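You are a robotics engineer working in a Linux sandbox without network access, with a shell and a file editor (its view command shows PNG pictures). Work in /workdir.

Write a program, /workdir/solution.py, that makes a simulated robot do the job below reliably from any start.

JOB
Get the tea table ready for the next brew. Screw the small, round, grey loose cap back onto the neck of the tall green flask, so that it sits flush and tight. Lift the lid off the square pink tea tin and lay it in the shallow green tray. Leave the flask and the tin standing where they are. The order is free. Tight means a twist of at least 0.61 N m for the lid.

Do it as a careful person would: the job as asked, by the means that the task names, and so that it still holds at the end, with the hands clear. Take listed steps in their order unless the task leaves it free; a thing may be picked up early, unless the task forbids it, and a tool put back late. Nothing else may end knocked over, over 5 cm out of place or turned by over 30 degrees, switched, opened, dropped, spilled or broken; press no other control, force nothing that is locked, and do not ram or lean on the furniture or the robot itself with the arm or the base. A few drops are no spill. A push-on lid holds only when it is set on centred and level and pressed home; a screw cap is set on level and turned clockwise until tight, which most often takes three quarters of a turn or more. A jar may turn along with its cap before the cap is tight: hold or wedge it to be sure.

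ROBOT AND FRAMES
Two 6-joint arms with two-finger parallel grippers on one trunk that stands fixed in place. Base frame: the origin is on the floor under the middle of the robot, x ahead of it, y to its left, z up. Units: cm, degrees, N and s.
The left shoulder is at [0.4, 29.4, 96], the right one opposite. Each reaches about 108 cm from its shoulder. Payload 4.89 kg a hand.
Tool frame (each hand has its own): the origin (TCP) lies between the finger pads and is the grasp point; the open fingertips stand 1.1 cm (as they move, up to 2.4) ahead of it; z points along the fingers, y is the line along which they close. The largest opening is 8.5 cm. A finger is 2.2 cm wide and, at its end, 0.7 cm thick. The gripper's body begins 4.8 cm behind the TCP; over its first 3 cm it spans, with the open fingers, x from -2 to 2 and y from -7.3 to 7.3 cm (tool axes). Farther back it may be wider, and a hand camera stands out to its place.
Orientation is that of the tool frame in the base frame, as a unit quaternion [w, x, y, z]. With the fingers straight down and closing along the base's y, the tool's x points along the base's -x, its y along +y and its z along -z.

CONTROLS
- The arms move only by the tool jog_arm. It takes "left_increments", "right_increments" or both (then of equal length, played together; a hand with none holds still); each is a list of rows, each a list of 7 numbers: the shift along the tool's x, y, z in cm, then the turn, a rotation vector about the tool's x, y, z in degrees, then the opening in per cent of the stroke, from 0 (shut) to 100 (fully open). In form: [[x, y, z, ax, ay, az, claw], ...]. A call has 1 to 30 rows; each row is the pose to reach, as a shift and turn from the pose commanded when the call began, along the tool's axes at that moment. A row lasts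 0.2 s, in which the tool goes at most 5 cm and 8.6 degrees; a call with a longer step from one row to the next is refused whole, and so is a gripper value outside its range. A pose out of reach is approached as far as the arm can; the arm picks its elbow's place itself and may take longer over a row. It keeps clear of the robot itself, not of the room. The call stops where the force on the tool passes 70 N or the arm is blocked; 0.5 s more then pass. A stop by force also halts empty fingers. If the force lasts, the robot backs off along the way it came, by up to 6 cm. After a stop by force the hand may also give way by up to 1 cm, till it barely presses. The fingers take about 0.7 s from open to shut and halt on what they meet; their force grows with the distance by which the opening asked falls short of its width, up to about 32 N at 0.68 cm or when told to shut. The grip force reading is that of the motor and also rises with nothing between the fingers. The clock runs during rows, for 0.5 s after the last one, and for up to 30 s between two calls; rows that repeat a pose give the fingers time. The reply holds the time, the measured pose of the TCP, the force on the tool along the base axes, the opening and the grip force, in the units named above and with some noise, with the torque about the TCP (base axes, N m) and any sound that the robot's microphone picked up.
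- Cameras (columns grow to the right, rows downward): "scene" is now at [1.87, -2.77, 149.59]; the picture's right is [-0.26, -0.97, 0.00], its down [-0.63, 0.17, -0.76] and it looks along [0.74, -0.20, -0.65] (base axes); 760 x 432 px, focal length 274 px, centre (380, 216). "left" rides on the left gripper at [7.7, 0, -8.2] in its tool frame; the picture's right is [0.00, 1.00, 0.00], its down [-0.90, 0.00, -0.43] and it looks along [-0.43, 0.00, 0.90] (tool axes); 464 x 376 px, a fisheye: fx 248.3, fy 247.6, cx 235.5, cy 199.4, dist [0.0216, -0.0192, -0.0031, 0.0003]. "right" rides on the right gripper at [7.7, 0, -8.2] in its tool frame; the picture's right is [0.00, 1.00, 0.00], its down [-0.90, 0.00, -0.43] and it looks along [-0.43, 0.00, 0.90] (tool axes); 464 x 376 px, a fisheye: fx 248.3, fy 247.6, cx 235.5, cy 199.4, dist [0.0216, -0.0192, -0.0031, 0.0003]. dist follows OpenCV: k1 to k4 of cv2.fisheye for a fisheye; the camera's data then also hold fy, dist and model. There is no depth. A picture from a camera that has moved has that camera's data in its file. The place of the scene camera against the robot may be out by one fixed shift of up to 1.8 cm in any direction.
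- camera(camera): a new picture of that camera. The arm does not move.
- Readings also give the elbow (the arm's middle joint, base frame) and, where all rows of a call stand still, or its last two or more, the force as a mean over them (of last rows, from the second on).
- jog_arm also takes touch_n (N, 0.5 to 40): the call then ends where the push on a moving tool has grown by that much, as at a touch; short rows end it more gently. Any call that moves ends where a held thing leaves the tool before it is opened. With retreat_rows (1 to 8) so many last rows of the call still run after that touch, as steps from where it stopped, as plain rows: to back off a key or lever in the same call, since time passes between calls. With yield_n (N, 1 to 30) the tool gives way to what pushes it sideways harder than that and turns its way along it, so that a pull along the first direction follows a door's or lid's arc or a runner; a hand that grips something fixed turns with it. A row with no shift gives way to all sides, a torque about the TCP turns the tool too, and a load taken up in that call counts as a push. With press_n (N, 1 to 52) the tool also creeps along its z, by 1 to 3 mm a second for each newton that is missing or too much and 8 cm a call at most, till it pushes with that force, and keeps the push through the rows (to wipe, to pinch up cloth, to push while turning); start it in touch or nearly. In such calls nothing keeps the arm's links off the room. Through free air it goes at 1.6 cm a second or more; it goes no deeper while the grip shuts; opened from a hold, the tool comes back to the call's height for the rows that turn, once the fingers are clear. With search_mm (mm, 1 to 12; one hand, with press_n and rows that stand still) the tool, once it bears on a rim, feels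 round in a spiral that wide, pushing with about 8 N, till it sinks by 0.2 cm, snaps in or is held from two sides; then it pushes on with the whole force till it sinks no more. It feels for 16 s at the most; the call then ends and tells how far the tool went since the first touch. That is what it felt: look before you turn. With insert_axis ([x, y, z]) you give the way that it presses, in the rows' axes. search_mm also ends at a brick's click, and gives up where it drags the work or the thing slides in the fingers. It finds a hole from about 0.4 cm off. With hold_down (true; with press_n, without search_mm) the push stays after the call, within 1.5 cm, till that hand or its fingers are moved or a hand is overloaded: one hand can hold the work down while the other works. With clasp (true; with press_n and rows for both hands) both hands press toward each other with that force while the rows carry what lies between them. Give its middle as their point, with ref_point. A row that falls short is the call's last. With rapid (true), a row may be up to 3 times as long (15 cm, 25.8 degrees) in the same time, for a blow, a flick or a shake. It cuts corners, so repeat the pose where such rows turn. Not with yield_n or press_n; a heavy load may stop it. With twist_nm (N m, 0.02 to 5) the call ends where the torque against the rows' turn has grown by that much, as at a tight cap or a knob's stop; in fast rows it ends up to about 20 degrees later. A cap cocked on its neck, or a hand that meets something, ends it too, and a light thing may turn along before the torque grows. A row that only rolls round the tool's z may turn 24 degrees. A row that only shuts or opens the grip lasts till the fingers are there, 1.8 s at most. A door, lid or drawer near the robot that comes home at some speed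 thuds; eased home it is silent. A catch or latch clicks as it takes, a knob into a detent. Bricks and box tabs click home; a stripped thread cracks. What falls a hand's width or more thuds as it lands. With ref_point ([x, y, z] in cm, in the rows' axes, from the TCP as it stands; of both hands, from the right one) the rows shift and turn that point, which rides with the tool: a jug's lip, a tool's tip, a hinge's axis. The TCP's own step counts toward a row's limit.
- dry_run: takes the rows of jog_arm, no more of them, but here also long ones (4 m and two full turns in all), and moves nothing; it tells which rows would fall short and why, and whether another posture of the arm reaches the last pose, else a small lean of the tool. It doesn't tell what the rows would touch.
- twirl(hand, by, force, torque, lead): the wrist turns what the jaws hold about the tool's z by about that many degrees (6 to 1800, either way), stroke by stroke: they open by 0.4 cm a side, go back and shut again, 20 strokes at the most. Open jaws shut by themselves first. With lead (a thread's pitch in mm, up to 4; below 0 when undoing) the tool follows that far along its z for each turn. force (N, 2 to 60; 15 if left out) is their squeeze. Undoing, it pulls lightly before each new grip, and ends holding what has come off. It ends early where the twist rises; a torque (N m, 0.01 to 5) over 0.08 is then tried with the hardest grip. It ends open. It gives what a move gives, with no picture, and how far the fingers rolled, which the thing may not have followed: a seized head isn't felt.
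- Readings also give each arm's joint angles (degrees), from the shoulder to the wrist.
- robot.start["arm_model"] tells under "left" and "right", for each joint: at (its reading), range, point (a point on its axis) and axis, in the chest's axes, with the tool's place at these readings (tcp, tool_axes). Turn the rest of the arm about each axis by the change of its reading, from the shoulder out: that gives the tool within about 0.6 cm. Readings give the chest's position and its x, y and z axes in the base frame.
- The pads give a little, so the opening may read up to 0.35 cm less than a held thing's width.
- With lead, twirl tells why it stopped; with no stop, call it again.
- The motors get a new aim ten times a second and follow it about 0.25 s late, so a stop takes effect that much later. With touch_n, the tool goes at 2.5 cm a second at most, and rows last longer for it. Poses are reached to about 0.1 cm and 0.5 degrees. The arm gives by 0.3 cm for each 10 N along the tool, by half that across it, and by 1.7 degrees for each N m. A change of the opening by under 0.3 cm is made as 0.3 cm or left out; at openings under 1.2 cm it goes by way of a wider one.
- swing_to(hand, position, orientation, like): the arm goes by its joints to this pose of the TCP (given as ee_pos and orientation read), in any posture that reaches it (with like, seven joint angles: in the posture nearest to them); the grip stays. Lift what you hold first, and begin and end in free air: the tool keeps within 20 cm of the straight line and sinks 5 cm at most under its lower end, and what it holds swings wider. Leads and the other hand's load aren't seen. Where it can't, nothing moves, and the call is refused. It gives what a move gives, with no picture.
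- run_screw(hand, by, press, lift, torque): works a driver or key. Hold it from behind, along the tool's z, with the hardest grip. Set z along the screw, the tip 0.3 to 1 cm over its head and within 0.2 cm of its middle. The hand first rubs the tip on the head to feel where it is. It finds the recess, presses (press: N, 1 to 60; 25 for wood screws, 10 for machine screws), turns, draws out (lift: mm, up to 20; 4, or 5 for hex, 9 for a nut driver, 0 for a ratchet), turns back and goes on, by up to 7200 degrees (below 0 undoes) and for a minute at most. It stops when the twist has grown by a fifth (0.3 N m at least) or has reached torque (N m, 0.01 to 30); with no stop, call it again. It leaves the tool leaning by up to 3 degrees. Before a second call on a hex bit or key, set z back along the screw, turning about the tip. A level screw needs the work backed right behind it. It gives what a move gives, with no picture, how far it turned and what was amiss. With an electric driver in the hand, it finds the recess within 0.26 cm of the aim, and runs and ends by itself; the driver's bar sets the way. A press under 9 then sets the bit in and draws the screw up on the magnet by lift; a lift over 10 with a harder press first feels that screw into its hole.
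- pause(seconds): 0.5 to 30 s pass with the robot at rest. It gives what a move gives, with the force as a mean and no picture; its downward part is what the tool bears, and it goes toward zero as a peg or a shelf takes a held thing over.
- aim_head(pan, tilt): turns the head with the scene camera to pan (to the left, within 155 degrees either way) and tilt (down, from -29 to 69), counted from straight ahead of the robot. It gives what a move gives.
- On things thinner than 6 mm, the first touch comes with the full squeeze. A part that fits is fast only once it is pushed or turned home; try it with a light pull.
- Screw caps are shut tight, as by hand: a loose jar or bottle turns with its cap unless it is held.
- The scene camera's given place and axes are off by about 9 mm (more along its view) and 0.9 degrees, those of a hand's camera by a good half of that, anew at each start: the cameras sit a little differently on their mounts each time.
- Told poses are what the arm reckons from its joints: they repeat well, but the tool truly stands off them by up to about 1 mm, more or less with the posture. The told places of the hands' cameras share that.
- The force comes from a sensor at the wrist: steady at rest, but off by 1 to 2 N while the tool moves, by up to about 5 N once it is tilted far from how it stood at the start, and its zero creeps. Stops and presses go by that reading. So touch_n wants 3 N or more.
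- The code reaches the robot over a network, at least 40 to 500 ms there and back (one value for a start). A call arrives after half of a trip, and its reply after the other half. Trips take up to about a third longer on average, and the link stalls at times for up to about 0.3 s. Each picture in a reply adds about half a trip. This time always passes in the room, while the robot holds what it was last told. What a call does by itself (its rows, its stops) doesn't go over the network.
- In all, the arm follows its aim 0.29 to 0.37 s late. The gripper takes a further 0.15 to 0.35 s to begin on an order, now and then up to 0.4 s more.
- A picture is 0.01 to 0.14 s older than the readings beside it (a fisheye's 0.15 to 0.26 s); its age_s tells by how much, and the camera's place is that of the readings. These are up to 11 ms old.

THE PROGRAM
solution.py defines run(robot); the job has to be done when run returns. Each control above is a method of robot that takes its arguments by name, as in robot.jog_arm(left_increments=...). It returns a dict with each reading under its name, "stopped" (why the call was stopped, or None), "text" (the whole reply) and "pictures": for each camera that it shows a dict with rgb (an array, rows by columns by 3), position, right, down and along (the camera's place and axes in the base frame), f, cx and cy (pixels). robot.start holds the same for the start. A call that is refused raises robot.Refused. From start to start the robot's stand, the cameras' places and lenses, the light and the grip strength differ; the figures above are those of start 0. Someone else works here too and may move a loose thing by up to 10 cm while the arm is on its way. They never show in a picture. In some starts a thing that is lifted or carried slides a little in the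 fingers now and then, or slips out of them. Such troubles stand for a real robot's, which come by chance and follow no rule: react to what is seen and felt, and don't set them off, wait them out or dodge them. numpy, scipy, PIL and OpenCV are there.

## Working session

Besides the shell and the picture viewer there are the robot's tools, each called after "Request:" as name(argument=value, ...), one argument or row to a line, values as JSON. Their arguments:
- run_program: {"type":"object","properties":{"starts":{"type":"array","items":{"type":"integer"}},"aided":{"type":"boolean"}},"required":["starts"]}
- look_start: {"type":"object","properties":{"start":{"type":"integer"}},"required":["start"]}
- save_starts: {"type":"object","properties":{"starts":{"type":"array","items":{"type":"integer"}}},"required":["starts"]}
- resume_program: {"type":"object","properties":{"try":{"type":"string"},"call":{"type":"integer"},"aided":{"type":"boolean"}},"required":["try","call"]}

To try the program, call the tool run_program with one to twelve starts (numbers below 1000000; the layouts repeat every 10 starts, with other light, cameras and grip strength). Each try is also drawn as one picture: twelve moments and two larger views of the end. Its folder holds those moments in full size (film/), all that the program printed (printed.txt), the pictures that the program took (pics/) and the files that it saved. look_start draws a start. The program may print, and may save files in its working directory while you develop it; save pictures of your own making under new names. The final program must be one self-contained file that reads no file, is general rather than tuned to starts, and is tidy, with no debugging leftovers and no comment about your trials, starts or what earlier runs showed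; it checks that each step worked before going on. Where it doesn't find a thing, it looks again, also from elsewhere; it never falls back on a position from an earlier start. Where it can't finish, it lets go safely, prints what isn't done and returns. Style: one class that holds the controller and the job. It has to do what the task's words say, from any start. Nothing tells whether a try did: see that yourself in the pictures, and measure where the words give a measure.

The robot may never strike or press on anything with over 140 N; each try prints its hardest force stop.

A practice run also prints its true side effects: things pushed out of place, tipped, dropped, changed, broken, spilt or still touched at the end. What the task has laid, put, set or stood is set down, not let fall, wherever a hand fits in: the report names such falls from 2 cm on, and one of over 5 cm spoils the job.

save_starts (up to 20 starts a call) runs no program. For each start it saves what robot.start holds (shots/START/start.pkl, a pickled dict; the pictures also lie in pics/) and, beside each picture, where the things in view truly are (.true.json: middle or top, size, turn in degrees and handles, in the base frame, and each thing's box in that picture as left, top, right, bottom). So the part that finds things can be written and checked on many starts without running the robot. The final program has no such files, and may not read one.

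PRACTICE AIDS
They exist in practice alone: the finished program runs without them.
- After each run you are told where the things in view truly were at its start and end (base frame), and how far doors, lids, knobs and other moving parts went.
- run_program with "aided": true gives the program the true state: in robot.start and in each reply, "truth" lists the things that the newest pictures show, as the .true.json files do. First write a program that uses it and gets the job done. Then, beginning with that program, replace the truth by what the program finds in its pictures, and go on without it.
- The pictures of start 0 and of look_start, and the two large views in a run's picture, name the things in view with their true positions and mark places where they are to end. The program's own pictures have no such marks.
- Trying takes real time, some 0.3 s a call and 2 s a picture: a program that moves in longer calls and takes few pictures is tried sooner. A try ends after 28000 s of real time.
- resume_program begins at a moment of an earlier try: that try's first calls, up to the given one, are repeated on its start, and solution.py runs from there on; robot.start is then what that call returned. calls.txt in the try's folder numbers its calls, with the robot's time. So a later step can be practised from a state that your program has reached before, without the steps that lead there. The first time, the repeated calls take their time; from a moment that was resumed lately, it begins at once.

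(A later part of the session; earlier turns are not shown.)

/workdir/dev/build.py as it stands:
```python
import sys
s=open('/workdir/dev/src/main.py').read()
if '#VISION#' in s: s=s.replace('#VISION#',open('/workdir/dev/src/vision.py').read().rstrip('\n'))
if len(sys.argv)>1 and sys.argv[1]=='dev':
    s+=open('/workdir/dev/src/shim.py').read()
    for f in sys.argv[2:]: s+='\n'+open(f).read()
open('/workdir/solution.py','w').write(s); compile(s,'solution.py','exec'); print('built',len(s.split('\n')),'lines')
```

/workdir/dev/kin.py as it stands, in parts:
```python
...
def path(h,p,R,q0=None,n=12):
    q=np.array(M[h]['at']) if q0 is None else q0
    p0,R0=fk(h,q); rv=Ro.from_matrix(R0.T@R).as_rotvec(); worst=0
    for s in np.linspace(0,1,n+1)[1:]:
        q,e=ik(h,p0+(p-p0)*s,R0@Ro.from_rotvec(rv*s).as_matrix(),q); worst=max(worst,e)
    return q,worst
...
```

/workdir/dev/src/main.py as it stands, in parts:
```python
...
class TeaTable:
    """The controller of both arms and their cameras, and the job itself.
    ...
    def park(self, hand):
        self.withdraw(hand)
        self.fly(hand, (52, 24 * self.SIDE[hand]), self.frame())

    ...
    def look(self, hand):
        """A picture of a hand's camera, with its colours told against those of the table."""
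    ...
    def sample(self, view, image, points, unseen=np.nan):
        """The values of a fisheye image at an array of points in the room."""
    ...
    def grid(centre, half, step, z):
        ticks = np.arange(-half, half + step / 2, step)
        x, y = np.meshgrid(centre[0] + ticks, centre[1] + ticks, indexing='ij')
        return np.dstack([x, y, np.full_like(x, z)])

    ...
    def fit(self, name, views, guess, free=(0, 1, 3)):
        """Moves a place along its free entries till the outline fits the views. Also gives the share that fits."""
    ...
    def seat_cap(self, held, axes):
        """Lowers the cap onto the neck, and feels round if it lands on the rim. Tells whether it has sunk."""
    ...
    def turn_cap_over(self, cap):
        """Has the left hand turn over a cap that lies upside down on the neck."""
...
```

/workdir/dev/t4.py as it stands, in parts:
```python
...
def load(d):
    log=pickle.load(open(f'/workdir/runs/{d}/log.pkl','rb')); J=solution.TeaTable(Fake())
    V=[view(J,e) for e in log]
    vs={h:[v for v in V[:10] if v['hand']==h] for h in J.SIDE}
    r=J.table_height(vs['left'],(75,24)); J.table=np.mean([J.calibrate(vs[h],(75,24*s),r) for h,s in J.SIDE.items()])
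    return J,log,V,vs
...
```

Request:
run_program(
  starts=[1052,2153,3254,4355,5456,6557,7658,8759,9860,10961,12062,13163],
)

```text
start 1052: the program ran to its end; ended at 252 s after 141 calls; force stops 0; side effects: none; picture: runs/040_start1052/film.png
truly, at the start (base frame, cm): tea flask middle [75.0, -10.0, 92.9], turned 0.0 degrees; tea tin middle [77.0, 10.0, 85.6], turned 0.0 degrees; lid middle [77.0, 10.0, 90.7], turned 0.0 degrees; kit tray middle [73.0, 27.0, 81.5], turned 0.0 degrees
truly, at the end (base frame, cm): tea flask middle [75.0, -10.1, 92.9], turned 0.0 degrees; tea tin middle [77.0, 10.0, 85.6], turned 0.0 degrees; lid middle [75.0, -10.1, 105.3], turned 100.0 degrees; lid middle [73.0, 26.9, 81.3], turned -90.0 degrees; kit tray middle [73.1, 27.0, 81.5], turned 0.0 degrees
truly, parts that move: first aid drawer slides from 0 (shut) to 312 (open) mm: 0 at the start, 0 to 0 on the way, 0 at the end; kettle lid turns from 0 (shut) to 82 (open) degrees: -0 at the start, -0 to -0 on the way, -0 at the end; kettle switch turns from 0 (shut) to 14 (open) degrees: 0 at the start, 0 to 0 on the way, 0 at the end; tea drawer slides from 0 (shut) to 312 (open) mm: 0 at the start, 0 to 0 on the way, 0 at the end
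The cap sits flush and stands a twist of 0.92 N m.
The lid lies in the tray.

start 2153: the program ran to its end; ended at 239 s after 145 calls; force stops 0; side effects: none; picture: runs/040_start2153/film.png
truly, at the start (base frame, cm): tea flask middle [75.0, -15.0, 92.9], turned 0.0 degrees; tea tin middle [77.0, 5.0, 85.6], turned 0.0 degrees; lid middle [77.0, 5.0, 90.7], turned 0.0 degrees
truly, at the end (base frame, cm): tea flask middle [75.0, -15.1, 92.9], turned 0.0 degrees; tea tin middle [77.1, 5.2, 85.6], turned 0.0 degrees; lid middle [75.0, -15.1, 105.3], turned 98.0 degrees; lid middle [72.9, 22.1, 81.3], turned -90.0 degrees; kit tray middle [73.0, 22.0, 81.5], turned 0.0 degrees
truly, parts that move: kettle lid turns from 0 (shut) to 82 (open) degrees: -0 at the start, -0 to -0 on the way, -0 at the end; kettle switch turns from 0 (shut) to 14 (open) degrees: 0 at the start, 0 to 0 on the way, 0 at the end; first aid drawer slides from 0 (shut) to 312 (open) mm: 0 at the start, 0 to 0 on the way, 0 at the end; tea drawer slides from 0 (shut) to 312 (open) mm: 0 at the start, 0 to 0 on the way, 0 at the end
The cap sits flush and stands a twist of 0.98 N m.
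The lid lies in the tray.

start 3254: the program ran to its end; ended at 272 s after 145 calls; force stops 0; side effects: none; picture: runs/040_start3254/film.png
truly, at the start (base frame, cm): tea flask middle [70.0, -10.0, 92.9], turned 0.0 degrees; tea tin middle [72.0, 10.0, 85.6], turned 0.0 degrees; lid middle [72.0, 10.0, 90.7], turned 0.0 degrees
truly, at the end (base frame, cm): tea flask middle [70.0, -10.0, 92.9], turned -1.0 degrees; tea tin middle [72.0, 10.0, 85.6], turned 0.0 degrees; lid middle [70.0, -10.0, 105.3], turned 98.0 degrees; lid middle [68.1, 27.1, 81.3], turned -90.0 degrees; kit tray middle [68.0, 27.0, 81.5], turned 0.0 degrees
truly, parts that move: kettle lid turns from 0 (shut) to 82 (open) degrees: -0 at the start, -0 to -0 on the way, -0 at the end; first aid drawer slides from 0 (shut) to 312 (open) mm: 0 at the start, 0 to 0 on the way, 0 at the end; kettle switch turns from 0 (shut) to 14 (open) degrees: 0 at the start, 0 to 0 on the way, 0 at the end; tea drawer slides from 0 (shut) to 312 (open) mm: 0 at the start, 0 to 0 on the way, 0 at the end
The cap sits flush and stands a twist of 0.94 N m.
The lid lies in the tray.

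start 4355: the program ran to its end; ended at 249 s after 142 calls; force stops 0; side effects: none; picture: runs/040_start4355/film.png
truly, at the start (base frame, cm): tea flask middle [75.0, -10.0, 92.9], turned 0.0 degrees; tea tin middle [77.0, 10.0, 85.6], turned 0.0 degrees; lid middle [77.0, 10.0, 90.7], turned 0.0 degrees
truly, at the end (base frame, cm): tea flask middle [75.0, -10.1, 92.9], turned 0.0 degrees; tea tin middle [77.0, 10.0, 85.6], turned 0.0 degrees; lid middle [75.0, -10.1, 105.3], turned 99.0 degrees; lid middle [73.0, 27.0, 81.3], turned -90.0 degrees; kit tray middle [73.0, 27.0, 81.5], turned 0.0 degrees
truly, parts that move: first aid drawer slides from 0 (shut) to 312 (open) mm: 0 at the start, 0 to 0 on the way, 0 at the end; kettle lid turns from 0 (shut) to 82 (open) degrees: -0 at the start, -0 to -0 on the way, -0 at the end; kettle switch turns from 0 (shut) to 14 (open) degrees: 0 at the start, 0 to 0 on the way, 0 at the end; tea drawer slides from 0 (shut) to 312 (open) mm: 0 at the start, 0 to 0 on the way, 0 at the end
The cap sits flush and stands a twist of 0.95 N m.
The lid lies in the tray.

start 5456: the program ran to its end; ended at 246 s after 145 calls; force stops 0; side effects: none; picture: runs/040_start5456/film.png
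truly, at the start (base frame, cm): tea flask middle [75.0, -15.0, 92.9], turned 0.0 degrees; tea tin middle [77.0, 5.0, 85.6], turned 0.0 degrees; lid middle [77.0, 5.0, 90.7], turned 0.0 degrees; kit tray middle [73.0, 22.0, 81.5], turned 0.0 degrees
truly, at the end (base frame, cm): tea flask middle [75.0, -14.9, 92.9], turned 0.0 degrees; tea tin middle [77.0, 5.1, 85.6], turned 0.0 degrees; lid middle [75.0, -14.9, 105.3], turned 99.0 degrees; lid middle [73.3, 22.1, 81.3], turned -90.0 degrees; kit tray middle [73.0, 22.0, 81.5], turned 0.0 degrees
truly, parts that move: kettle lid turns from 0 (shut) to 82 (open) degrees: -0 at the start, -0 to -0 on the way, -0 at the end; kettle switch turns from 0 (shut) to 14 (open) degrees: 0 at the start, 0 to 0 on the way, 0 at the end; first aid drawer slides from 0 (shut) to 312 (open) mm: 0 at the start, 0 to 0 on the way, 0 at the end; tea drawer slides from 0 (shut) to 312 (open) mm: 0 at the start, 0 to 0 on the way, 0 at the end
The cap sits flush and stands a twist of 0.96 N m.
The lid lies in the tray.

start 6557: the program ran to its end; ended at 232 s after 144 calls; force stops 0; side effects: none; picture: runs/040_start6557/film.png
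truly, at the start (base frame, cm): tea flask middle [70.0, -10.0, 92.9], turned 0.0 degrees; tea tin middle [72.0, 10.0, 85.6], turned 0.0 degrees
truly, at the end (base frame, cm): tea flask middle [70.1, -10.0, 92.9], turned 0.0 degrees; tea tin middle [72.0, 9.8, 85.6], turned 0.0 degrees; lid middle [70.1, -10.0, 105.3], turned 98.0 degrees; lid middle [67.9, 26.9, 81.3], turned -90.0 degrees; kit tray middle [68.0, 27.0, 81.5], turned 0.0 degrees
truly, parts that move: kettle lid turns from 0 (shut) to 82 (open) degrees: -0 at the start, -0 to -0 on the way, -0 at the end; first aid drawer slides from 0 (shut) to 312 (open) mm: 0 at the start, 0 to 0 on the way, 0 at the end; kettle switch turns from 0 (shut) to 14 (open) degrees: 0 at the start, 0 to 0 on the way, 0 at the end; tea drawer slides from 0 (shut) to 312 (open) mm: 0 at the start, 0 to 0 on the way, 0 at the end
The cap sits flush and stands a twist of 0.98 N m.
The lid lies in the tray.

start 7658: the program ran to its end; ended at 242 s after 144 calls; force stops 0; side effects: none; picture: runs/040_start7658/film.png
truly, at the start (base frame, cm): tea flask middle [75.0, -10.0, 92.9], turned 0.0 degrees; tea tin middle [77.0, 10.0, 85.6], turned 0.0 degrees
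truly, at the end (base frame, cm): tea flask middle [75.0, -10.0, 92.9], turned 0.0 degrees; tea tin middle [77.0, 10.2, 85.6], turned 0.0 degrees; lid middle [75.0, -10.0, 105.3], turned 99.0 degrees; lid middle [73.1, 27.1, 81.3], turned -90.0 degrees; kit tray middle [73.0, 27.0, 81.5], turned 0.0 degrees
truly, parts that move: first aid drawer slides from 0 (shut) to 312 (open) mm: 0 at the start, 0 to 0 on the way, 0 at the end; kettle lid turns from 0 (shut) to 82 (open) degrees: -0 at the start, -0 to -0 on the way, -0 at the end; kettle switch turns from 0 (shut) to 14 (open) degrees: 0 at the start, 0 to 0 on the way, 0 at the end; tea drawer slides from 0 (shut) to 312 (open) mm: 0 at the start, 0 to 0 on the way, 0 at the end
The cap sits flush and stands a twist of 0.94 N m.
The lid lies in the tray.

start 8759: the program ran to its end; ended at 246 s after 142 calls; force stops 0; side effects: none; picture: runs/040_start8759/film.png
truly, at the start (base frame, cm): tea flask middle [75.0, -15.0, 92.9], turned 0.0 degrees; tea tin middle [77.0, 5.0, 85.6], turned 0.0 degrees
truly, at the end (base frame, cm): tea flask middle [75.0, -15.0, 92.9], turned 0.0 degrees; tea tin middle [77.0, 5.1, 85.6], turned 0.0 degrees; lid middle [75.0, -15.0, 105.3], turned 97.0 degrees; lid middle [73.1, 22.0, 81.3], turned -90.0 degrees; kit tray middle [73.0, 22.0, 81.5], turned 0.0 degrees
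truly, parts that move: kettle lid turns from 0 (shut) to 82 (open) degrees: -0 at the start, -0 to -0 on the way, -0 at the end; kettle switch turns from 0 (shut) to 14 (open) degrees: 0 at the start, 0 to 0 on the way, 0 at the end; first aid drawer slides from 0 (shut) to 312 (open) mm: 0 at the start, 0 to 0 on the way, 0 at the end; tea drawer slides from 0 (shut) to 312 (open) mm: 0 at the start, 0 to 0 on the way, 0 at the end
The cap sits flush and stands a twist of 1.01 N m.
The lid lies in the tray.

start 9860: the program ran to its end; ended at 267 s after 144 calls; force stops 0; side effects: none; picture: runs/040_start9860/film.png
truly, at the start (base frame, cm): tea flask middle [75.0, -15.0, 92.9], turned 0.0 degrees; tea tin middle [77.0, 5.0, 85.6], turned 0.0 degrees
truly, at the end (base frame, cm): tea flask middle [75.1, -14.9, 92.9], turned -1.0 degrees; tea tin middle [77.0, 5.1, 85.6], turned 0.0 degrees; lid middle [75.1, -14.9, 105.3], turned 98.0 degrees; lid middle [73.1, 22.2, 81.3], turned -90.0 degrees; kit tray middle [73.0, 22.0, 81.5], turned 0.0 degrees
truly, parts that move: kettle lid turns from 0 (shut) to 82 (open) degrees: -0 at the start, -0 to -0 on the way, -0 at the end; kettle switch turns from 0 (shut) to 14 (open) degrees: 0 at the start, 0 to 0 on the way, 0 at the end; first aid drawer slides from 0 (shut) to 312 (open) mm: 0 at the start, 0 to 0 on the way, 0 at the end; tea drawer slides from 0 (shut) to 312 (open) mm: 0 at the start, 0 to 0 on the way, 0 at the end
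The cap sits flush and stands a twist of 0.97 N m.
The lid lies in the tray.

start 10961: the program ran to its end; ended at 402 s after 200 calls; force stops 0; side effects: none; picture: runs/040_start10961/film.png
truly, at the start (base frame, cm): tea flask middle [70.0, -10.0, 92.9], turned 0.0 degrees; tea tin middle [72.0, 10.0, 85.6], turned 0.0 degrees; lid middle [72.0, 10.0, 90.7], turned 0.0 degrees
truly, at the end (base frame, cm): tea flask middle [70.1, -9.9, 92.9], turned 0.0 degrees; tea tin middle [72.0, 10.2, 85.6], turned 0.0 degrees; lid middle [70.1, -9.9, 105.3], turned 98.0 degrees; lid middle [68.1, 27.3, 81.3], turned -90.0 degrees; kit tray middle [68.0, 27.0, 81.5], turned 0.0 degrees
truly, parts that move: kettle lid turns from 0 (shut) to 82 (open) degrees: -0 at the start, -0 to -0 on the way, -0 at the end; first aid drawer slides from 0 (shut) to 312 (open) mm: 0 at the start, 0 to 0 on the way, 0 at the end; kettle switch turns from 0 (shut) to 14 (open) degrees: 0 at the start, 0 to 0 on the way, 0 at the end; tea drawer slides from 0 (shut) to 312 (open) mm: 0 at the start, 0 to 0 on the way, 0 at the end
Trouble: the cap needs a new grip
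The lid lies in the tray.
The cap sits flush and stands a twist of 0.94 N m.

start 12062: the program ran to its end; ended at 259 s after 143 calls; force stops 0; side effects: none; picture: runs/040_start12062/film.png
truly, at the start (base frame, cm): tea flask middle [75.0, -10.0, 92.9], turned 0.0 degrees; tea tin middle [77.0, 10.0, 85.6], turned 0.0 degrees
truly, at the end (base frame, cm): tea flask middle [75.0, -10.1, 92.9], turned 0.0 degrees; tea tin middle [77.0, 10.0, 85.6], turned 0.0 degrees; lid middle [75.0, -10.1, 105.3], turned 99.0 degrees; lid middle [72.8, 27.1, 81.3], turned -90.0 degrees; kit tray middle [73.0, 27.0, 81.5], turned 0.0 degrees
truly, parts that move: first aid drawer slides from 0 (shut) to 312 (open) mm: 0 at the start, 0 to 0 on the way, 0 at the end; kettle lid turns from 0 (shut) to 82 (open) degrees: -0 at the start, -0 to -0 on the way, -0 at the end; kettle switch turns from 0 (shut) to 14 (open) degrees: 0 at the start, 0 to 0 on the way, 0 at the end; tea drawer slides from 0 (shut) to 312 (open) mm: 0 at the start, 0 to 0 on the way, 0 at the end
The cap sits flush and stands a twist of 0.92 N m.
The lid lies in the tray.

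start 13163: the program ran to its end; ended at 241 s after 142 calls; force stops 0; side effects: none; picture: runs/040_start13163/film.png
truly, at the start (base frame, cm): tea flask middle [75.0, -15.0, 92.9], turned 0.0 degrees; tea tin middle [77.0, 5.0, 85.6], turned 0.0 degrees
truly, at the end (base frame, cm): tea flask middle [75.1, -15.0, 92.9], turned 0.0 degrees; tea tin middle [77.0, 5.0, 85.6], turned 0.0 degrees; lid middle [75.1, -15.0, 105.3], turned 99.0 degrees; lid middle [73.1, 22.2, 81.3], turned -90.0 degrees; kit tray middle [73.0, 22.0, 81.5], turned 0.0 degrees
truly, parts that move: kettle lid turns from 0 (shut) to 82 (open) degrees: -0 at the start, -0 to -0 on the way, -0 at the end; kettle switch turns from 0 (shut) to 14 (open) degrees: 0 at the start, 0 to 0 on the way, 0 at the end; first aid drawer slides from 0 (shut) to 312 (open) mm: 0 at the start, 0 to 0 on the way, 0 at the end; tea drawer slides from 0 (shut) to 312 (open) mm: 0 at the start, 0 to 0 on the way, 0 at the end
The cap sits flush and stands a twist of 0.97 N m.
The lid lies in the tray.
```

```bash
cd /workdir; cp solution.py dev/src/main_v40.py; for f in x7 x10 x11; do echo "--- $f"; cat dev/$f.py; done
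```

```text
--- x7
def experiment(s):
    np.set_printoptions(suppress=True)
    k=CASES[int(round(s.robot.start['left_ee_pos'][0]*100))]
    s.survey()
    old=dict(s.places)
    f=s.hover('flask','right'); a=np.radians(ANG[k]); d=10*np.array([np.cos(a),np.sin(a)])
    print('flask moved by',d.round(1))
    s.go('right',s.over(f,29)); s.go('right',s.over(f,26.3)); s.grip('right',0); s.lift('right',0.8,stride=.4)
    try: s.go('right',s.over(f[:2]+d,27.1),stride=1)
    except RuntimeError as e: print(e)
    s.go('right',s.pose('right')[0]-[0,0,1.5],stride=.3,touch_n=3); s.release('right'); s.park('right')
    s.places=old
    if ANG[k] not in (80,100): s.lay_lid=lambda:None
    s.work()
ANG=[0,180,20,-45,-90,80,-70,-135,45,100,135,0]
CASES={k:i for i,k in enumerate([3629,5143,4472,3574,3607,5146,3693,4345,5185,4461,4456,4988])}
--- x10
def experiment(s):
    # the cap is let fall during the carry
    np.set_printoptions(suppress=True)
    k=CASES[int(round(s.robot.start['left_ee_pos'][0]*100))]
    inner=s.carry; n=[0]
    def carry(hand,position,axes=None,**o):
        if hand=='right':
            n[0]+=1
            call,share=DROP[k]
            if n[0]==call:
                p,a=s.pose(hand); inner(hand,p+share*(position-p),axes); s.grip(hand,100); s.grip(hand,0); print('let fall at',s.pose(hand)[0])
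        return inner(hand,position,axes,**o)
    s.carry=carry
    s.lay_lid=lambda:None
    s.work()
DROP=[(1,.3),(1,1),(2,.3),(2,.6),(2,.8),(2,.9),(2,1),(2,.7),(1,.6),(2,.5),(2,.95),(2,.85)]
CASES={k:i for i,k in enumerate([3629,5143,4472,3574,3607,5146,3693,4345,5185,4461,4456,4988])}
--- x11
def experiment(s):
    # the cap is laid upside down on the table, then the job is done
    np.set_printoptions(suppress=True,precision=2)
    s.locate('flask','cap'); home=s.places['cap'].copy(); s.hold_flask(); s.fetch_cap(); cap,lie=s.inspect_cap()
    s.turn_cap_over(cap); s.hover('flask','right'); cap,lie=s.inspect_cap(); print('flipped',cap,lie)
    s.take_cap(cap,s.frame()); s.lift('right',2); s.go('right',s.over(home,30)); s.go('right',s.over(home,4)); s.go('right',s.over(home,1),stride=.3,touch_n=3); s.release('right'); s.park('right'); s.park('left')
    s.places.clear(); s.cap_fetched=False
    s.lay_lid=lambda:None
    s.work()
```

```bash
cd /workdir; sed -e '/s.lay_lid=lambda:None/d' dev/x10.py > dev/x16.py; python dev/build.py dev dev/x16.py
```

```text
built 895 lines
```

Request:
run_program(
  starts=[0,1,2,3,4,6,7,8],
  aided=true,
)

```text
start 0: the program ran to its end; ended at 377 s after 244 calls; force stops 0; side effects: none; picture: runs/041_start0/film.png
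truly, at the start (base frame, cm): tea flask middle [75.0, -15.0, 92.9], turned 0.0 degrees; tea tin middle [77.0, 5.0, 85.6], turned 0.0 degrees
truly, at the end (base frame, cm): tea flask middle [75.0, -14.9, 92.9], turned 0.0 degrees; tea tin middle [77.0, 5.3, 85.6], turned 0.0 degrees; lid middle [75.0, -14.9, 105.3], turned 99.0 degrees; lid middle [73.2, 22.1, 81.3], turned -90.0 degrees; kit tray middle [73.0, 22.0, 81.5], turned 0.0 degrees
truly, parts that move: kettle lid turns from 0 (shut) to 82 (open) degrees: -0 at the start, -0 to -0 on the way, -0 at the end; kettle switch turns from 0 (shut) to 14 (open) degrees: 0 at the start, 0 to 0 on the way, 0 at the end; first aid drawer slides from 0 (shut) to 312 (open) mm: 0 at the start, 0 to 0 on the way, 0 at the end; tea drawer slides from 0 (shut) to 312 (open) mm: 0 at the start, 0 to 0 on the way, 0 at the end
let fall at [ 80.01 -29.9   90.74]
Trouble: the right hand has lost its load
The lid lies in the tray.
Trouble: the cap is not on the flask
The cap sits flush and stands a twist of 0.99 N m.

start 1: the program ran to its end; ended at 827 s after 394 calls; force stops 0; side effects: none; picture: runs/041_start1/film.png
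truly, at the start (base frame, cm): tea flask middle [70.0, -10.0, 92.9], turned 0.0 degrees; tea tin middle [72.0, 10.0, 85.6], turned 0.0 degrees; lid middle [72.0, 10.0, 90.7], turned 0.0 degrees; kit tray middle [68.0, 27.0, 81.5], turned 0.0 degrees
truly, at the end (base frame, cm): tea flask middle [70.0, -10.3, 92.9], turned 0.0 degrees; tea tin middle [72.0, 10.0, 85.6], turned 0.0 degrees; lid middle [68.1, 26.9, 81.3], turned -90.0 degrees; kit tray middle [68.0, 27.0, 81.5], turned 0.0 degrees; lid middle [76.0, -27.3, 80.9], turned 26.0 degrees
truly, parts that move: kettle lid turns from 0 (shut) to 82 (open) degrees: -0 at the start, -0 to -0 on the way, -0 at the end; first aid drawer slides from 0 (shut) to 312 (open) mm: 0 at the start, 0 to 0 on the way, 0 at the end; kettle switch turns from 0 (shut) to 14 (open) degrees: 0 at the start, 0 to 0 on the way, 0 at the end; tea drawer slides from 0 (shut) to 312 (open) mm: 0 at the start, 0 to 0 on the way, 0 at the end
let fall at [ 75.27 -24.96 110.41]
Trouble: the right hand has lost its load
The lid lies in the tray.
Trouble: the cap is not on the flask
Trouble: the cap needs a new grip
Trouble: stopped in row 5 (right hand): the held thing left the tool; the commanded pose is now the measured one
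Trouble: the cap is not to be found
Trouble: the cap needs a new grip
Trouble: stopped in row 2 (right hand): the held thing left the tool; the commanded pose is now the measured one
Trouble: the cap is not in sight
Trouble: the cap needs a new grip
Trouble: stopped in row 4 (right hand): the held thing left the tool; the commanded pose is now the measured one
Trouble: the cap is not to be found
Not done: screwing the cap on tight

start 2: the program ran to its end; ended at 408 s after 244 calls; force stops 0; side effects: none; picture: runs/041_start2/film.png
truly, at the start (base frame, cm): tea flask middle [75.0, -10.0, 92.9], turned 0.0 degrees; tea tin middle [77.0, 10.0, 85.6], turned 0.0 degrees
truly, at the end (base frame, cm): tea flask middle [75.0, -10.1, 92.9], turned 0.0 degrees; tea tin middle [77.1, 9.9, 85.6], turned 0.0 degrees; lid middle [75.0, -10.1, 105.3], turned 98.0 degrees; lid middle [73.2, 26.5, 81.3], turned -90.0 degrees; kit tray middle [73.0, 27.0, 81.5], turned 0.0 degrees
truly, parts that move: first aid drawer slides from 0 (shut) to 312 (open) mm: 0 at the start, 0 to 0 on the way, 0 at the end; kettle lid turns from 0 (shut) to 82 (open) degrees: -0 at the start, -0 to -0 on the way, -0 at the end; kettle switch turns from 0 (shut) to 14 (open) degrees: 0 at the start, 0 to 0 on the way, 0 at the end; tea drawer slides from 0 (shut) to 312 (open) mm: 0 at the start, 0 to 0 on the way, 0 at the end
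let fall at [ 78.6  -20.55 110.46]
Trouble: the right hand has lost its load
The lid lies in the tray.
Trouble: the cap is not on the flask
The cap sits flush and stands a twist of 0.99 N m.

start 3: the program ran to its end; ended at 468 s after 266 calls; force stops 0; side effects: none; picture: runs/041_start3/film.png
truly, at the start (base frame, cm): tea flask middle [75.0, -15.0, 92.9], turned 0.0 degrees; tea tin middle [77.0, 5.0, 85.6], turned 0.0 degrees
truly, at the end (base frame, cm): tea flask middle [75.1, -14.7, 92.9], turned -15.0 degrees; tea tin middle [77.0, 5.0, 85.6], turned 0.0 degrees; lid middle [75.1, -14.7, 105.3], turned -171.0 degrees; lid middle [73.1, 22.2, 81.3], turned -90.0 degrees; kit tray middle [73.0, 22.0, 81.5], turned 0.0 degrees
truly, parts that move: kettle lid turns from 0 (shut) to 82 (open) degrees: -0 at the start, -0 to -0 on the way, -0 at the end; kettle switch turns from 0 (shut) to 14 (open) degrees: 0 at the start, 0 to 0 on the way, 0 at the end; first aid drawer slides from 0 (shut) to 312 (open) mm: 0 at the start, 0 to 0 on the way, 0 at the end; tea drawer slides from 0 (shut) to 312 (open) mm: 0 at the start, 0 to 0 on the way, 0 at the end
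let fall at [ 76.93 -20.95 110.33]
Trouble: the right hand has lost its load
The lid lies in the tray.
Trouble: the cap is not on the flask
Trouble: the cap is not to be found
The cap sits flush and stands a twist of 0.99 N m.

start 4: the program ran to its end; ended at 426 s after 246 calls; force stops 0; side effects: none; picture: runs/041_start4/film.png
truly, at the start (base frame, cm): tea flask middle [70.0, -10.0, 92.9], turned 0.0 degrees; tea tin middle [72.0, 10.0, 85.6], turned 0.0 degrees
truly, at the end (base frame, cm): tea flask middle [70.0, -10.0, 92.9], turned 0.0 degrees; tea tin middle [72.1, 10.0, 85.6], turned 0.0 degrees; lid middle [68.0, 26.9, 81.3], turned -90.0 degrees; kit tray middle [68.0, 27.0, 81.5], turned 0.0 degrees
truly, parts that move: kettle lid turns from 0 (shut) to 82 (open) degrees: -0 at the start, -0 to -0 on the way, -0 at the end; first aid drawer slides from 0 (shut) to 312 (open) mm: 0 at the start, 0 to 0 on the way, 0 at the end; kettle switch turns from 0 (shut) to 14 (open) degrees: 0 at the start, 0 to 0 on the way, 0 at the end; tea drawer slides from 0 (shut) to 312 (open) mm: 0 at the start, 0 to 0 on the way, 0 at the end
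let fall at [ 70.91 -13.12 110.27]
Trouble: the right hand has lost its load
The lid lies in the tray.
Trouble: the cap is not on the flask
Trouble: the cap is not to be found
Trouble: the cap is not to be found
Trouble: the cap is not to be found
Trouble: the cap is not to be found
Trouble: the cap is not to be found
Trouble: the cap is not to be found
Not done: screwing the cap on tight

start 6: the program ran to its end; ended at 292 s after 186 calls; force stops 0; side effects: none; picture: runs/041_start6/film.png
truly, at the start (base frame, cm): tea flask middle [75.0, -15.0, 92.9], turned 0.0 degrees; tea tin middle [77.0, 5.0, 85.6], turned 0.0 degrees
truly, at the end (base frame, cm): tea flask middle [75.0, -15.1, 92.9], turned -1.0 degrees; tea tin middle [77.1, 5.1, 85.6], turned 0.0 degrees; lid middle [75.0, -15.1, 105.3], turned 98.0 degrees; lid middle [73.1, 21.9, 81.3], turned -91.0 degrees; kit tray middle [73.0, 22.0, 81.5], turned 0.0 degrees
truly, parts that move: kettle lid turns from 0 (shut) to 82 (open) degrees: -0 at the start, -0 to -0 on the way, -0 at the end; kettle switch turns from 0 (shut) to 14 (open) degrees: 0 at the start, 0 to 0 on the way, 0 at the end; first aid drawer slides from 0 (shut) to 312 (open) mm: 0 at the start, 0 to 0 on the way, 0 at the end; tea drawer slides from 0 (shut) to 312 (open) mm: 0 at the start, 0 to 0 on the way, 0 at the end
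let fall at [ 74.93 -15.04 110.38]
Trouble: the right hand has lost its load
The lid lies in the tray.
The cap sits flush and stands a twist of 0.94 N m.

start 7: the program ran to its end; ended at 954 s after 484 calls; force stops 0; side effects: none; picture: runs/041_start7/film.png
truly, at the start (base frame, cm): tea flask middle [70.0, -10.0, 92.9], turned 0.0 degrees; tea tin middle [72.0, 10.0, 85.6], turned 0.0 degrees; lid middle [75.0, -25.0, 80.9], turned 0.0 degrees
truly, at the end (base frame, cm): tea flask middle [70.5, -9.6, 92.9], turned 1.0 degrees; tea tin middle [72.0, 10.2, 85.6], turned 1.0 degrees; lid middle [68.0, 27.2, 81.3], turned -90.0 degrees; kit tray middle [68.0, 27.0, 81.5], turned 0.0 degrees; lid middle [70.0, -19.7, 80.9], turned 34.0 degrees
truly, parts that move: kettle lid turns from 0 (shut) to 82 (open) degrees: -0 at the start, -0 to -0 on the way, -0 at the end; first aid drawer slides from 0 (shut) to 312 (open) mm: 0 at the start, 0 to 0 on the way, 0 at the end; kettle switch turns from 0 (shut) to 14 (open) degrees: 0 at the start, 0 to 0 on the way, 0 at the end; tea drawer slides from 0 (shut) to 312 (open) mm: 0 at the start, 0 to 0 on the way, 0 at the end
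let fall at [ 71.42 -14.31 110.34]
Trouble: the right hand has lost its load
The lid lies in the tray.
Trouble: the cap is not on the flask
Trouble: the cap is not in sight
Trouble: the cap is not in sight
Trouble: the cap is not in sight
Trouble: the cap is not in sight
Trouble: the cap is not in sight
Trouble: the cap is not where it was
Trouble: the cap needs a new grip
Trouble: the cap is not in sight
Trouble: the cap needs a new grip
Trouble: the cap needs a new grip
Trouble: the cap needs a new grip
Trouble: the cap needs a new grip
Not done: screwing the cap on tight

start 8: the program ran to its end; ended at 469 s after 296 calls; force stops 0; side effects: none; picture: runs/041_start8/film.png
truly, at the start (base frame, cm): tea flask middle [75.0, -10.0, 92.9], turned 0.0 degrees; tea tin middle [77.0, 10.0, 85.6], turned 0.0 degrees; lid middle [77.0, 10.0, 90.7], turned 0.0 degrees
truly, at the end (base frame, cm): tea flask middle [75.0, -10.4, 92.9], turned 0.0 degrees; tea tin middle [77.0, 9.9, 85.6], turned 0.0 degrees; lid middle [75.0, -10.4, 105.3], turned 97.0 degrees; lid middle [72.7, 26.8, 81.3], turned -90.0 degrees; kit tray middle [73.0, 27.0, 81.5], turned 0.0 degrees
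truly, parts that move: first aid drawer slides from 0 (shut) to 312 (open) mm: 0 at the start, 0 to 0 on the way, 0 at the end; kettle lid turns from 0 (shut) to 82 (open) degrees: -0 at the start, -0 to -0 on the way, -0 at the end; kettle switch turns from 0 (shut) to 14 (open) degrees: 0 at the start, 0 to 0 on the way, 0 at the end; tea drawer slides from 0 (shut) to 312 (open) mm: 0 at the start, 0 to 0 on the way, 0 at the end
let fall at [ 79.88 -25.07  99.08]
Trouble: the right hand has lost its load
The lid lies in the tray.
Trouble: the cap is not on the flask
Trouble: the cap needs a new grip
The cap sits flush and stands a twist of 1.00 N m.
```

```bash
cd /workdir; cat > dev/sc.sh <<'E'
#!/bin/bash
grep -E "TRUE \('lid', \(5|grip<take_cap<fetch|seat_cap.*(touch_n|search)|left the tool|inspect_cap \[|turn_cap_over.*touch|withdraw<park.*touch_n.* R " /workdir/runs/$1/trace.txt | sed -E "s/move<go<//; s/carry<carry/carry/; s/<screw_cap<attempt<experiment//; s/<attempt<experiment//; s/, \(5.8, 5.8, 1.8\)//; s/ T\[[^]]*\]//; s/ g[0-9.]+ j-?[0-9.]+//; s/\(L z[^)]*\)//; s/^ +//; s/TRUE //; s/ t[0-9.]+ / /; s/stopped in row [0-9]+ \(right hand\): //; s/the force on the tool changed by as much as was asked.*/TOUCH/" | head -${2:-40} | cut -c1-${3:-190}
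E
chmod +x dev/sc.sh; for k in 1 7; do echo == $k; dev/sc.sh 041_start$k 34; done
```

```text
== 1
38 grip<take_cap<fetch_cap   R [75.05, -25.07, 82.46] F[-0.2, -0.1, 2.0] w5.71
('lid') (75.4, -26.8, 80.9, 22.0, 180)
181 grip<take_cap<fetch_cap   R [75.55, -26.77, 82.41] F[-0.3, 0.0, 0.6] w5.71
185 carry<seat_cap<fetch_cap  {'touch_n': 4} R [70.21, -10.2, 108.2] F[-0.4, 0.5, 0.3] w5.71 | TOUCH
186 press<seat_cap<fetch_cap  {'press_n': 8, 'search_mm': 6} R [70.8, -10.27, 108.15] F[-0.7, 2.7, 6.7] w5.71 | the right tool went since the first touch: [0.61, -0.09, -0.01]
188 withdraw<park  {'touch_n': 6} R [70.25, -10.28, 108.95] F[-0.9, 0.2, -0.8] w5.71
189 withdraw<park  {'touch_n': 6} R [70.16, -10.18, 110.47] F[-1.0, 0.5, -0.3] w5.71
190 withdraw<park  {'touch_n': 6} R [75.37, -26.94, 110.51] F[-0.2, 1.0, -0.2] w5.64
191 withdraw<park  {'touch_n': 6} R [75.44, -26.82, 97.95] F[-0.6, -0.1, 0.1] w2.28 | heard: thud | the held thing left the tool; the commanded pose is now the measured one
('lid') (75.3, -26.9, 80.9, 26.0, 180)
255 grip<take_cap<fetch_cap   R [75.43, -26.88, 82.4] F[0.5, -0.1, 1.8] w5.64
259 carry<seat_cap<fetch_cap  {'touch_n': 4} R [70.2, -10.13, 108.06] F[-0.6, -0.1, 0.3] w5.64 | TOUCH
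260 press<seat_cap<fetch_cap  {'press_n': 8, 'search_mm': 6} R [70.74, -10.18, 108.0] F[-1.3, 4.0, 8.7] w5.64 | the right tool went since the first touch: [0.62, -0.05, 0.0]
262 withdraw<park  {'touch_n': 6} R [70.11, -10.34, 109.03] F[-0.6, -0.2, -0.4] w5.64
263 withdraw<park  {'touch_n': 6} R [70.2, -10.26, 110.42] F[-0.4, 0.3, -0.6] w5.64
264 withdraw<park  {'touch_n': 6} R [75.4, -27.05, 110.43] F[-0.6, 1.0, 0.4] w5.64
265 withdraw<park  {'touch_n': 6} R [75.39, -26.95, 104.89] F[-0.8, 0.4, 0.4] w2.57 | heard: thud | the held thing left the tool; the commanded pose is now the measured one
('lid') (75.9, -27.0, 80.9, 26.0, 180)
358 grip<take_cap<fetch_cap   R [76.06, -27.14, 82.39] F[-0.9, 0.8, 0.7] w5.64
362 carry<seat_cap<fetch_cap  {'touch_n': 4} R [70.18, -10.37, 108.17] F[-0.5, 0.0, 0.3] w5.64 | TOUCH
363 press<seat_cap<fetch_cap  {'press_n': 8, 'search_mm': 6} R [70.83, -10.53, 108.16] F[-1.0, 3.5, 8.3] w5.64 | the right tool went since the first touch: [0.61, -0.12, 0.0]
365 withdraw<park  {'touch_n': 6} R [70.13, -10.45, 109.03] F[-0.1, -0.1, 0.0] w5.64
366 withdraw<park  {'touch_n': 6} R [70.23, -10.36, 110.41] F[-0.3, -0.3, -0.7] w5.64
367 withdraw<park  {'touch_n': 6} R [76.36, -27.26, 110.36] F[-0.8, 0.1, -0.4] w5.64
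368 withdraw<park  {'touch_n': 6} R [76.24, -27.24, 98.15] F[-0.1, 0.6, 0.9] w4.51 | heard: thud | the held thing left the tool; the commanded pose is now the measured one
('lid') (76.0, -27.3, 80.9, 26.0, 180)
== 7
38 grip<take_cap<fetch_cap   R [74.98, -24.78, 82.36] F[0.0, 0.9, 1.9] w5.73
('lid') (70.9, -19.7, 80.9, 40.0, 180)
230 grip<take_cap<fetch_cap   R [70.63, -19.85, 82.58] F[0.4, -0.3, 1.4] w5.76
234 withdraw<park  {'touch_n': 6} R [70.81, -19.91, 110.55] F[0.2, 0.3, 0.2] w5.63
235 withdraw<park  {'touch_n': 6} R [70.55, -19.86, 82.54] F[0.6, -0.2, 0.5] w5.7
('lid') (70.7, -19.6, 80.9, 34.0, 180)
287 grip<take_cap<fetch_cap   R [70.38, -19.79, 82.56] F[0.3, -0.2, 1.4] w5.63
291 carry<seat_cap<fetch_cap  {'touch_n': 4} R [69.9, -10.04, 108.39] F[0.1, -0.3, 0.1] w5.63 | TOUCH
292 press<seat_cap<fetch_cap  {'press_n': 8, 'search_mm': 6} R [69.46, -9.82, 108.35] F[-1.4, -2.7, 6.9] w5.63 | the right tool went since the first touch: [-0.48, 0.17, 0.0]
294 withdraw<park  {'touch_n': 6} R [69.83, -9.92, 109.17] F[-0.2, -0.7, -0.3] w5.63
295 withdraw<park  {'touch_n': 6} R [69.92, -10.1, 110.57] F[-0.2, -0.6, -0.2] w5.63
296 withdraw<park  {'touch_n': 6} R [70.65, -19.68, 110.57] F[-0.1, -0.2, 0.1] w5.63
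297 withdraw<park  {'touch_n': 6} R [70.41, -19.87, 82.57] F[-0.1, -0.8, 1.9] w5.63 | TOUCH
('lid') (70.5, -19.7, 80.9, 35.0, 180)
347 grip<take_cap<fetch_cap   R [70.29, -19.8, 82.59] F[0.0, -1.0, 0.5] w5.63
351 carry<seat_cap<fetch_cap  {'touch_n': 4} R [70.01, -9.86, 108.44] F[0.3, -0.4, 0.0] w5.63 | TOUCH
352 press<seat_cap<fetch_cap  {'press_n': 8, 'search_mm': 6} R [69.6, -9.66, 108.37] F[0.4, -0.4, 7.6] w5.63 | the right tool went since the first touch: [-0.46, 0.22, -0.01]
354 withdraw<park  {'touch_n': 6} R [70.06, -9.89, 109.15] F[-0.2, -0.6, -0.6] w5.63
355 withdraw<park  {'touch_n': 6} R [70.1, -9.91, 110.63] F[-0.3, -0.7, -0.4] w5.63
356 withdraw<park  {'touch_n': 6} R [70.46, -19.77, 110.56] F[-0.2, -0.3, 0.2] w5.63
357 withdraw<park  {'touch_n': 6} R [70.18, -19.9, 82.59] F[0.0, -0.6, 0.0] w5.63
('lid') (70.4, -19.6, 80.9, 35.0, 180)
407 grip<take_cap<fetch_cap   R [70.17, -19.84, 82.57] F[-0.3, -0.5, 1.0] w5.63
411 carry<seat_cap<fetch_cap  {'touch_n': 4} R [70.17, -9.83, 108.21] F[0.8, -0.6, 1.1] w5.63 | TOUCH
412 press<seat_cap<fetch_cap  {'press_n': 8, 'search_mm': 6} R [69.67, -9.55, 108.17] F[-0.9, -3.7, 7.0] w5.63 | the right tool went since the first touch: [-0.47, 0.24, -0.03]
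414 withdraw<park  {'touch_n': 6} R [70.15, -9.82, 109.16] F[0.1, -0.9, -0.4] w5.63
415 withdraw<park  {'touch_n': 6} R [70.0, -9.71, 110.57] F[-0.1, -0.9, -0.3] w5.63
416 withdraw<park  {'touch_n': 6} R [70.13, -19.88, 110.52] F[0.0, -1.0, -0.2] w5.63
417 withdraw<park  {'touch_n': 6} R [70.11, -19.87, 82.55] F[0.2, -0.9, 0.1] w5.63
('lid') (70.3, -19.6, 80.9, 34.0, 180)
467 grip<take_cap<fetch_cap   R [70.0, -19.93, 82.66] F[0.3, -0.8, 1.8] w5.63
471 withdraw<park  {'touch_n': 6} R [70.26, -19.83, 110.59] F[-0.1, -0.4, -0.4] w5.7
472 withdraw<park  {'touch_n': 6} R [69.87, -19.85, 82.7] F[-0.4, -0.7, 0.3] w5.63
```

```bash
cd /workdir; cat dev/t4.py | head -30; cat > dev/t30.py <<'E'
import sys,pickle,glob,cv2,numpy as np
sys.path.insert(0,'/workdir/dev/src')
from main import TeaTable
class R:
    def __init__(s,p): s.p=p
    def camera(s,camera): return {'pictures':{camera:s.p}}
rows=[];tiles=[]
for run in sorted(glob.glob('/workdir/runs/041_start*')+glob.glob('/workdir/runs/038_start*')+glob.glob('/workdir/runs/032_start*')):
    log=pickle.load(open(run+'/log.pkl','rb'))
    for e in log:
        if 'confirm' in e['stack'] and 'fetch_cap' in e['stack']:
            t=[t for t in e['truth'] or [] if t['name']=='lid' and t['size'][0]<6]
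            if not t: continue
            t=t[0]
            s=TeaTable.__new__(TeaTable); s.robot=R(e['pic']); s.mount={'left':np.zeros(6),'right':np.zeros(6)}; s.table=80.; s.cap_fetched=False
            v=s.look('right')
            place,share=s.fit('cap',[v],np.r_[t['centre'][:2],0,0,0,0])
            face=s.sample(v,v['light'],s.grid(place,1.4,0.2,81.8))
            big=s.grid(place,4,0.06,81.8)
            tile=np.dstack([s.sample(v,np.ascontiguousarray(v['rgb'][...,c]).astype(np.float32),big,0) for c in (2,1,0)]).astype(np.uint8)
            cv2.putText(tile,f"{t.get('tilt',0)} {face.std():.2f}",(2,12),0,0.45,(0,0,255),1)
            tiles.append(tile); rows.append((run[-11:],t.get('tilt',0),round(float(face.std()),3),round(share,2)))
for r in sorted(rows,key=lambda r:(r[1],r[2])): print(r,end=' ')
order=sorted(range(len(rows)),key=lambda i:(-rows[i][1],-rows[i][2]))
tiles=[tiles[i] for i in order][:32]
while len(tiles)%8: tiles.append(tiles[0]*0)
cv2.imwrite('/workdir/z1.png',np.vstack([np.hstack(tiles[i:i+8]) for i in range(0,len(tiles),8)]))
E
python dev/t30.py
```

```text
import sys,pickle,time,numpy as np
sys.path.insert(0,'/workdir')
import solution
np.set_printoptions(precision=2,suppress=True,linewidth=200,floatmode='fixed',sign=' ')
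START=pickle.load(open('/workdir/shots/0/start.pkl','rb'))
class Fake:
    start=START; Refused=Exception
    def camera(s,camera): return {'pictures':{camera:s.pic}}
def view(J,e):
    J.robot.pic=e['pic']; return J.look(e['cam'])
def load(d):
    log=pickle.load(open(f'/workdir/runs/{d}/log.pkl','rb')); J=solution.TeaTable(Fake())
    V=[view(J,e) for e in log]
    vs={h:[v for v in V[:10] if v['hand']==h] for h in J.SIDE}
    r=J.table_height(vs['left'],(75,24)); J.table=np.mean([J.calibrate(vs[h],(75,24*s),r) for h,s in J.SIDE.items()])
    return J,log,V,vs
if __name__=='__main__':
    for d in sys.argv[1:]:
        J,log,V,vs=load(d); print(d,J.table)
        for n in J.SHAPES:
            t=time.time(); r=[J.search(n,v,(75,0),55,J.LID_FEET if n=='lid' else (0,)) for v in vs.values()]
            print('  ',n,*[f'{p[:4]} {s:.2f}' for p,s in r],f'{time.time()-t:.1f}s')
('032_start32', 0, 0.017, np.float64(1.0)) ('032_start36', 0, 0.017, np.float64(1.0)) ('032_start34', 0, 0.018, np.float64(1.0)) ('/041_start0', 0, 0.018, np.float64(1.0)) ('/041_start0', 0, 0.018, np.float64(1.0)) ('/041_start8', 0, 0.018, np.float64(1.0)) ('/041_start8', 0, 0.018, np.float64(1.0)) ('/038_start8', 0, 0.019, np.float64(1.0)) ('/041_start3', 0, 0.02, np.float64(1.0)) ('032_start29', 0, 0.021, np.float64(1.0)) ('/038_start3', 0, 0.021, np.float64(1.0)) ('/038_start9', 0, 0.021, np.float64(1.0)) ('/041_start7', 0, 0.021, np.float64(1.0)) ('032_start31', 0, 0.022, np.float64(1.0)) ('032_start39', 0, 0.023, np.float64(1.0)) ('032_start28', 0, 0.024, np.float64(1.0)) ('032_start35', 0, 0.025, np.float64(1.0)) ('032_start37', 0, 0.025, np.float64(1.0)) ('038_start11', 0, 0.025, np.float64(1.0)) ('/038_start5', 0, 0.025, np.float64(1.0)) ('/038_start5', 0, 0.026, np.float64(1.0)) ('032_start30',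 0, 0.027, np.float64(1.0)) ('/041_start4', 0, 0.028, np.float64(1.0)) ('032_start33', 0, 0.029, np.float64(1.0)) ('/041_start2', 0, 0.029, np.float64(1.0)) ('032_start38', 0, 0.03, np.float64(1.0)) ('/041_start2', 0, 0.032, np.float64(1.0)) ('/038_start2', 0, 0.033, np.float64(1.0)) ('/038_start5', 0, 0.033, np.float64(1.0)) ('/041_start8', 0, 0.035, np.float64(1.0)) ('/041_start3', 0, 0.036, np.float64(1.0)) ('/041_start6', 0, 0.037, np.float64(1.0)) ('/041_start1', 0, 0.041, np.float64(1.0)) ('/041_start1', 180, 0.179, np.float64(0.71)) ('/041_start1', 180, 0.197, np.float64(1.0)) ('/041_start7', 180, 0.229, np.float64(0.9)) ('/041_start7', 180, 0.234, np.float64(0.78)) ('/041_start7', 180, 0.235, np.float64(0.96)) ('/041_start1', 180, 0.245, np.float64(1.0)) ('/041_start7', 180, 0.245, np.float64(0.92)) ('/041_start7', 180, 0.249, np.float64(0.79)) ('/041_start1', 180, 0.26, np.float64(1.0)) 
```

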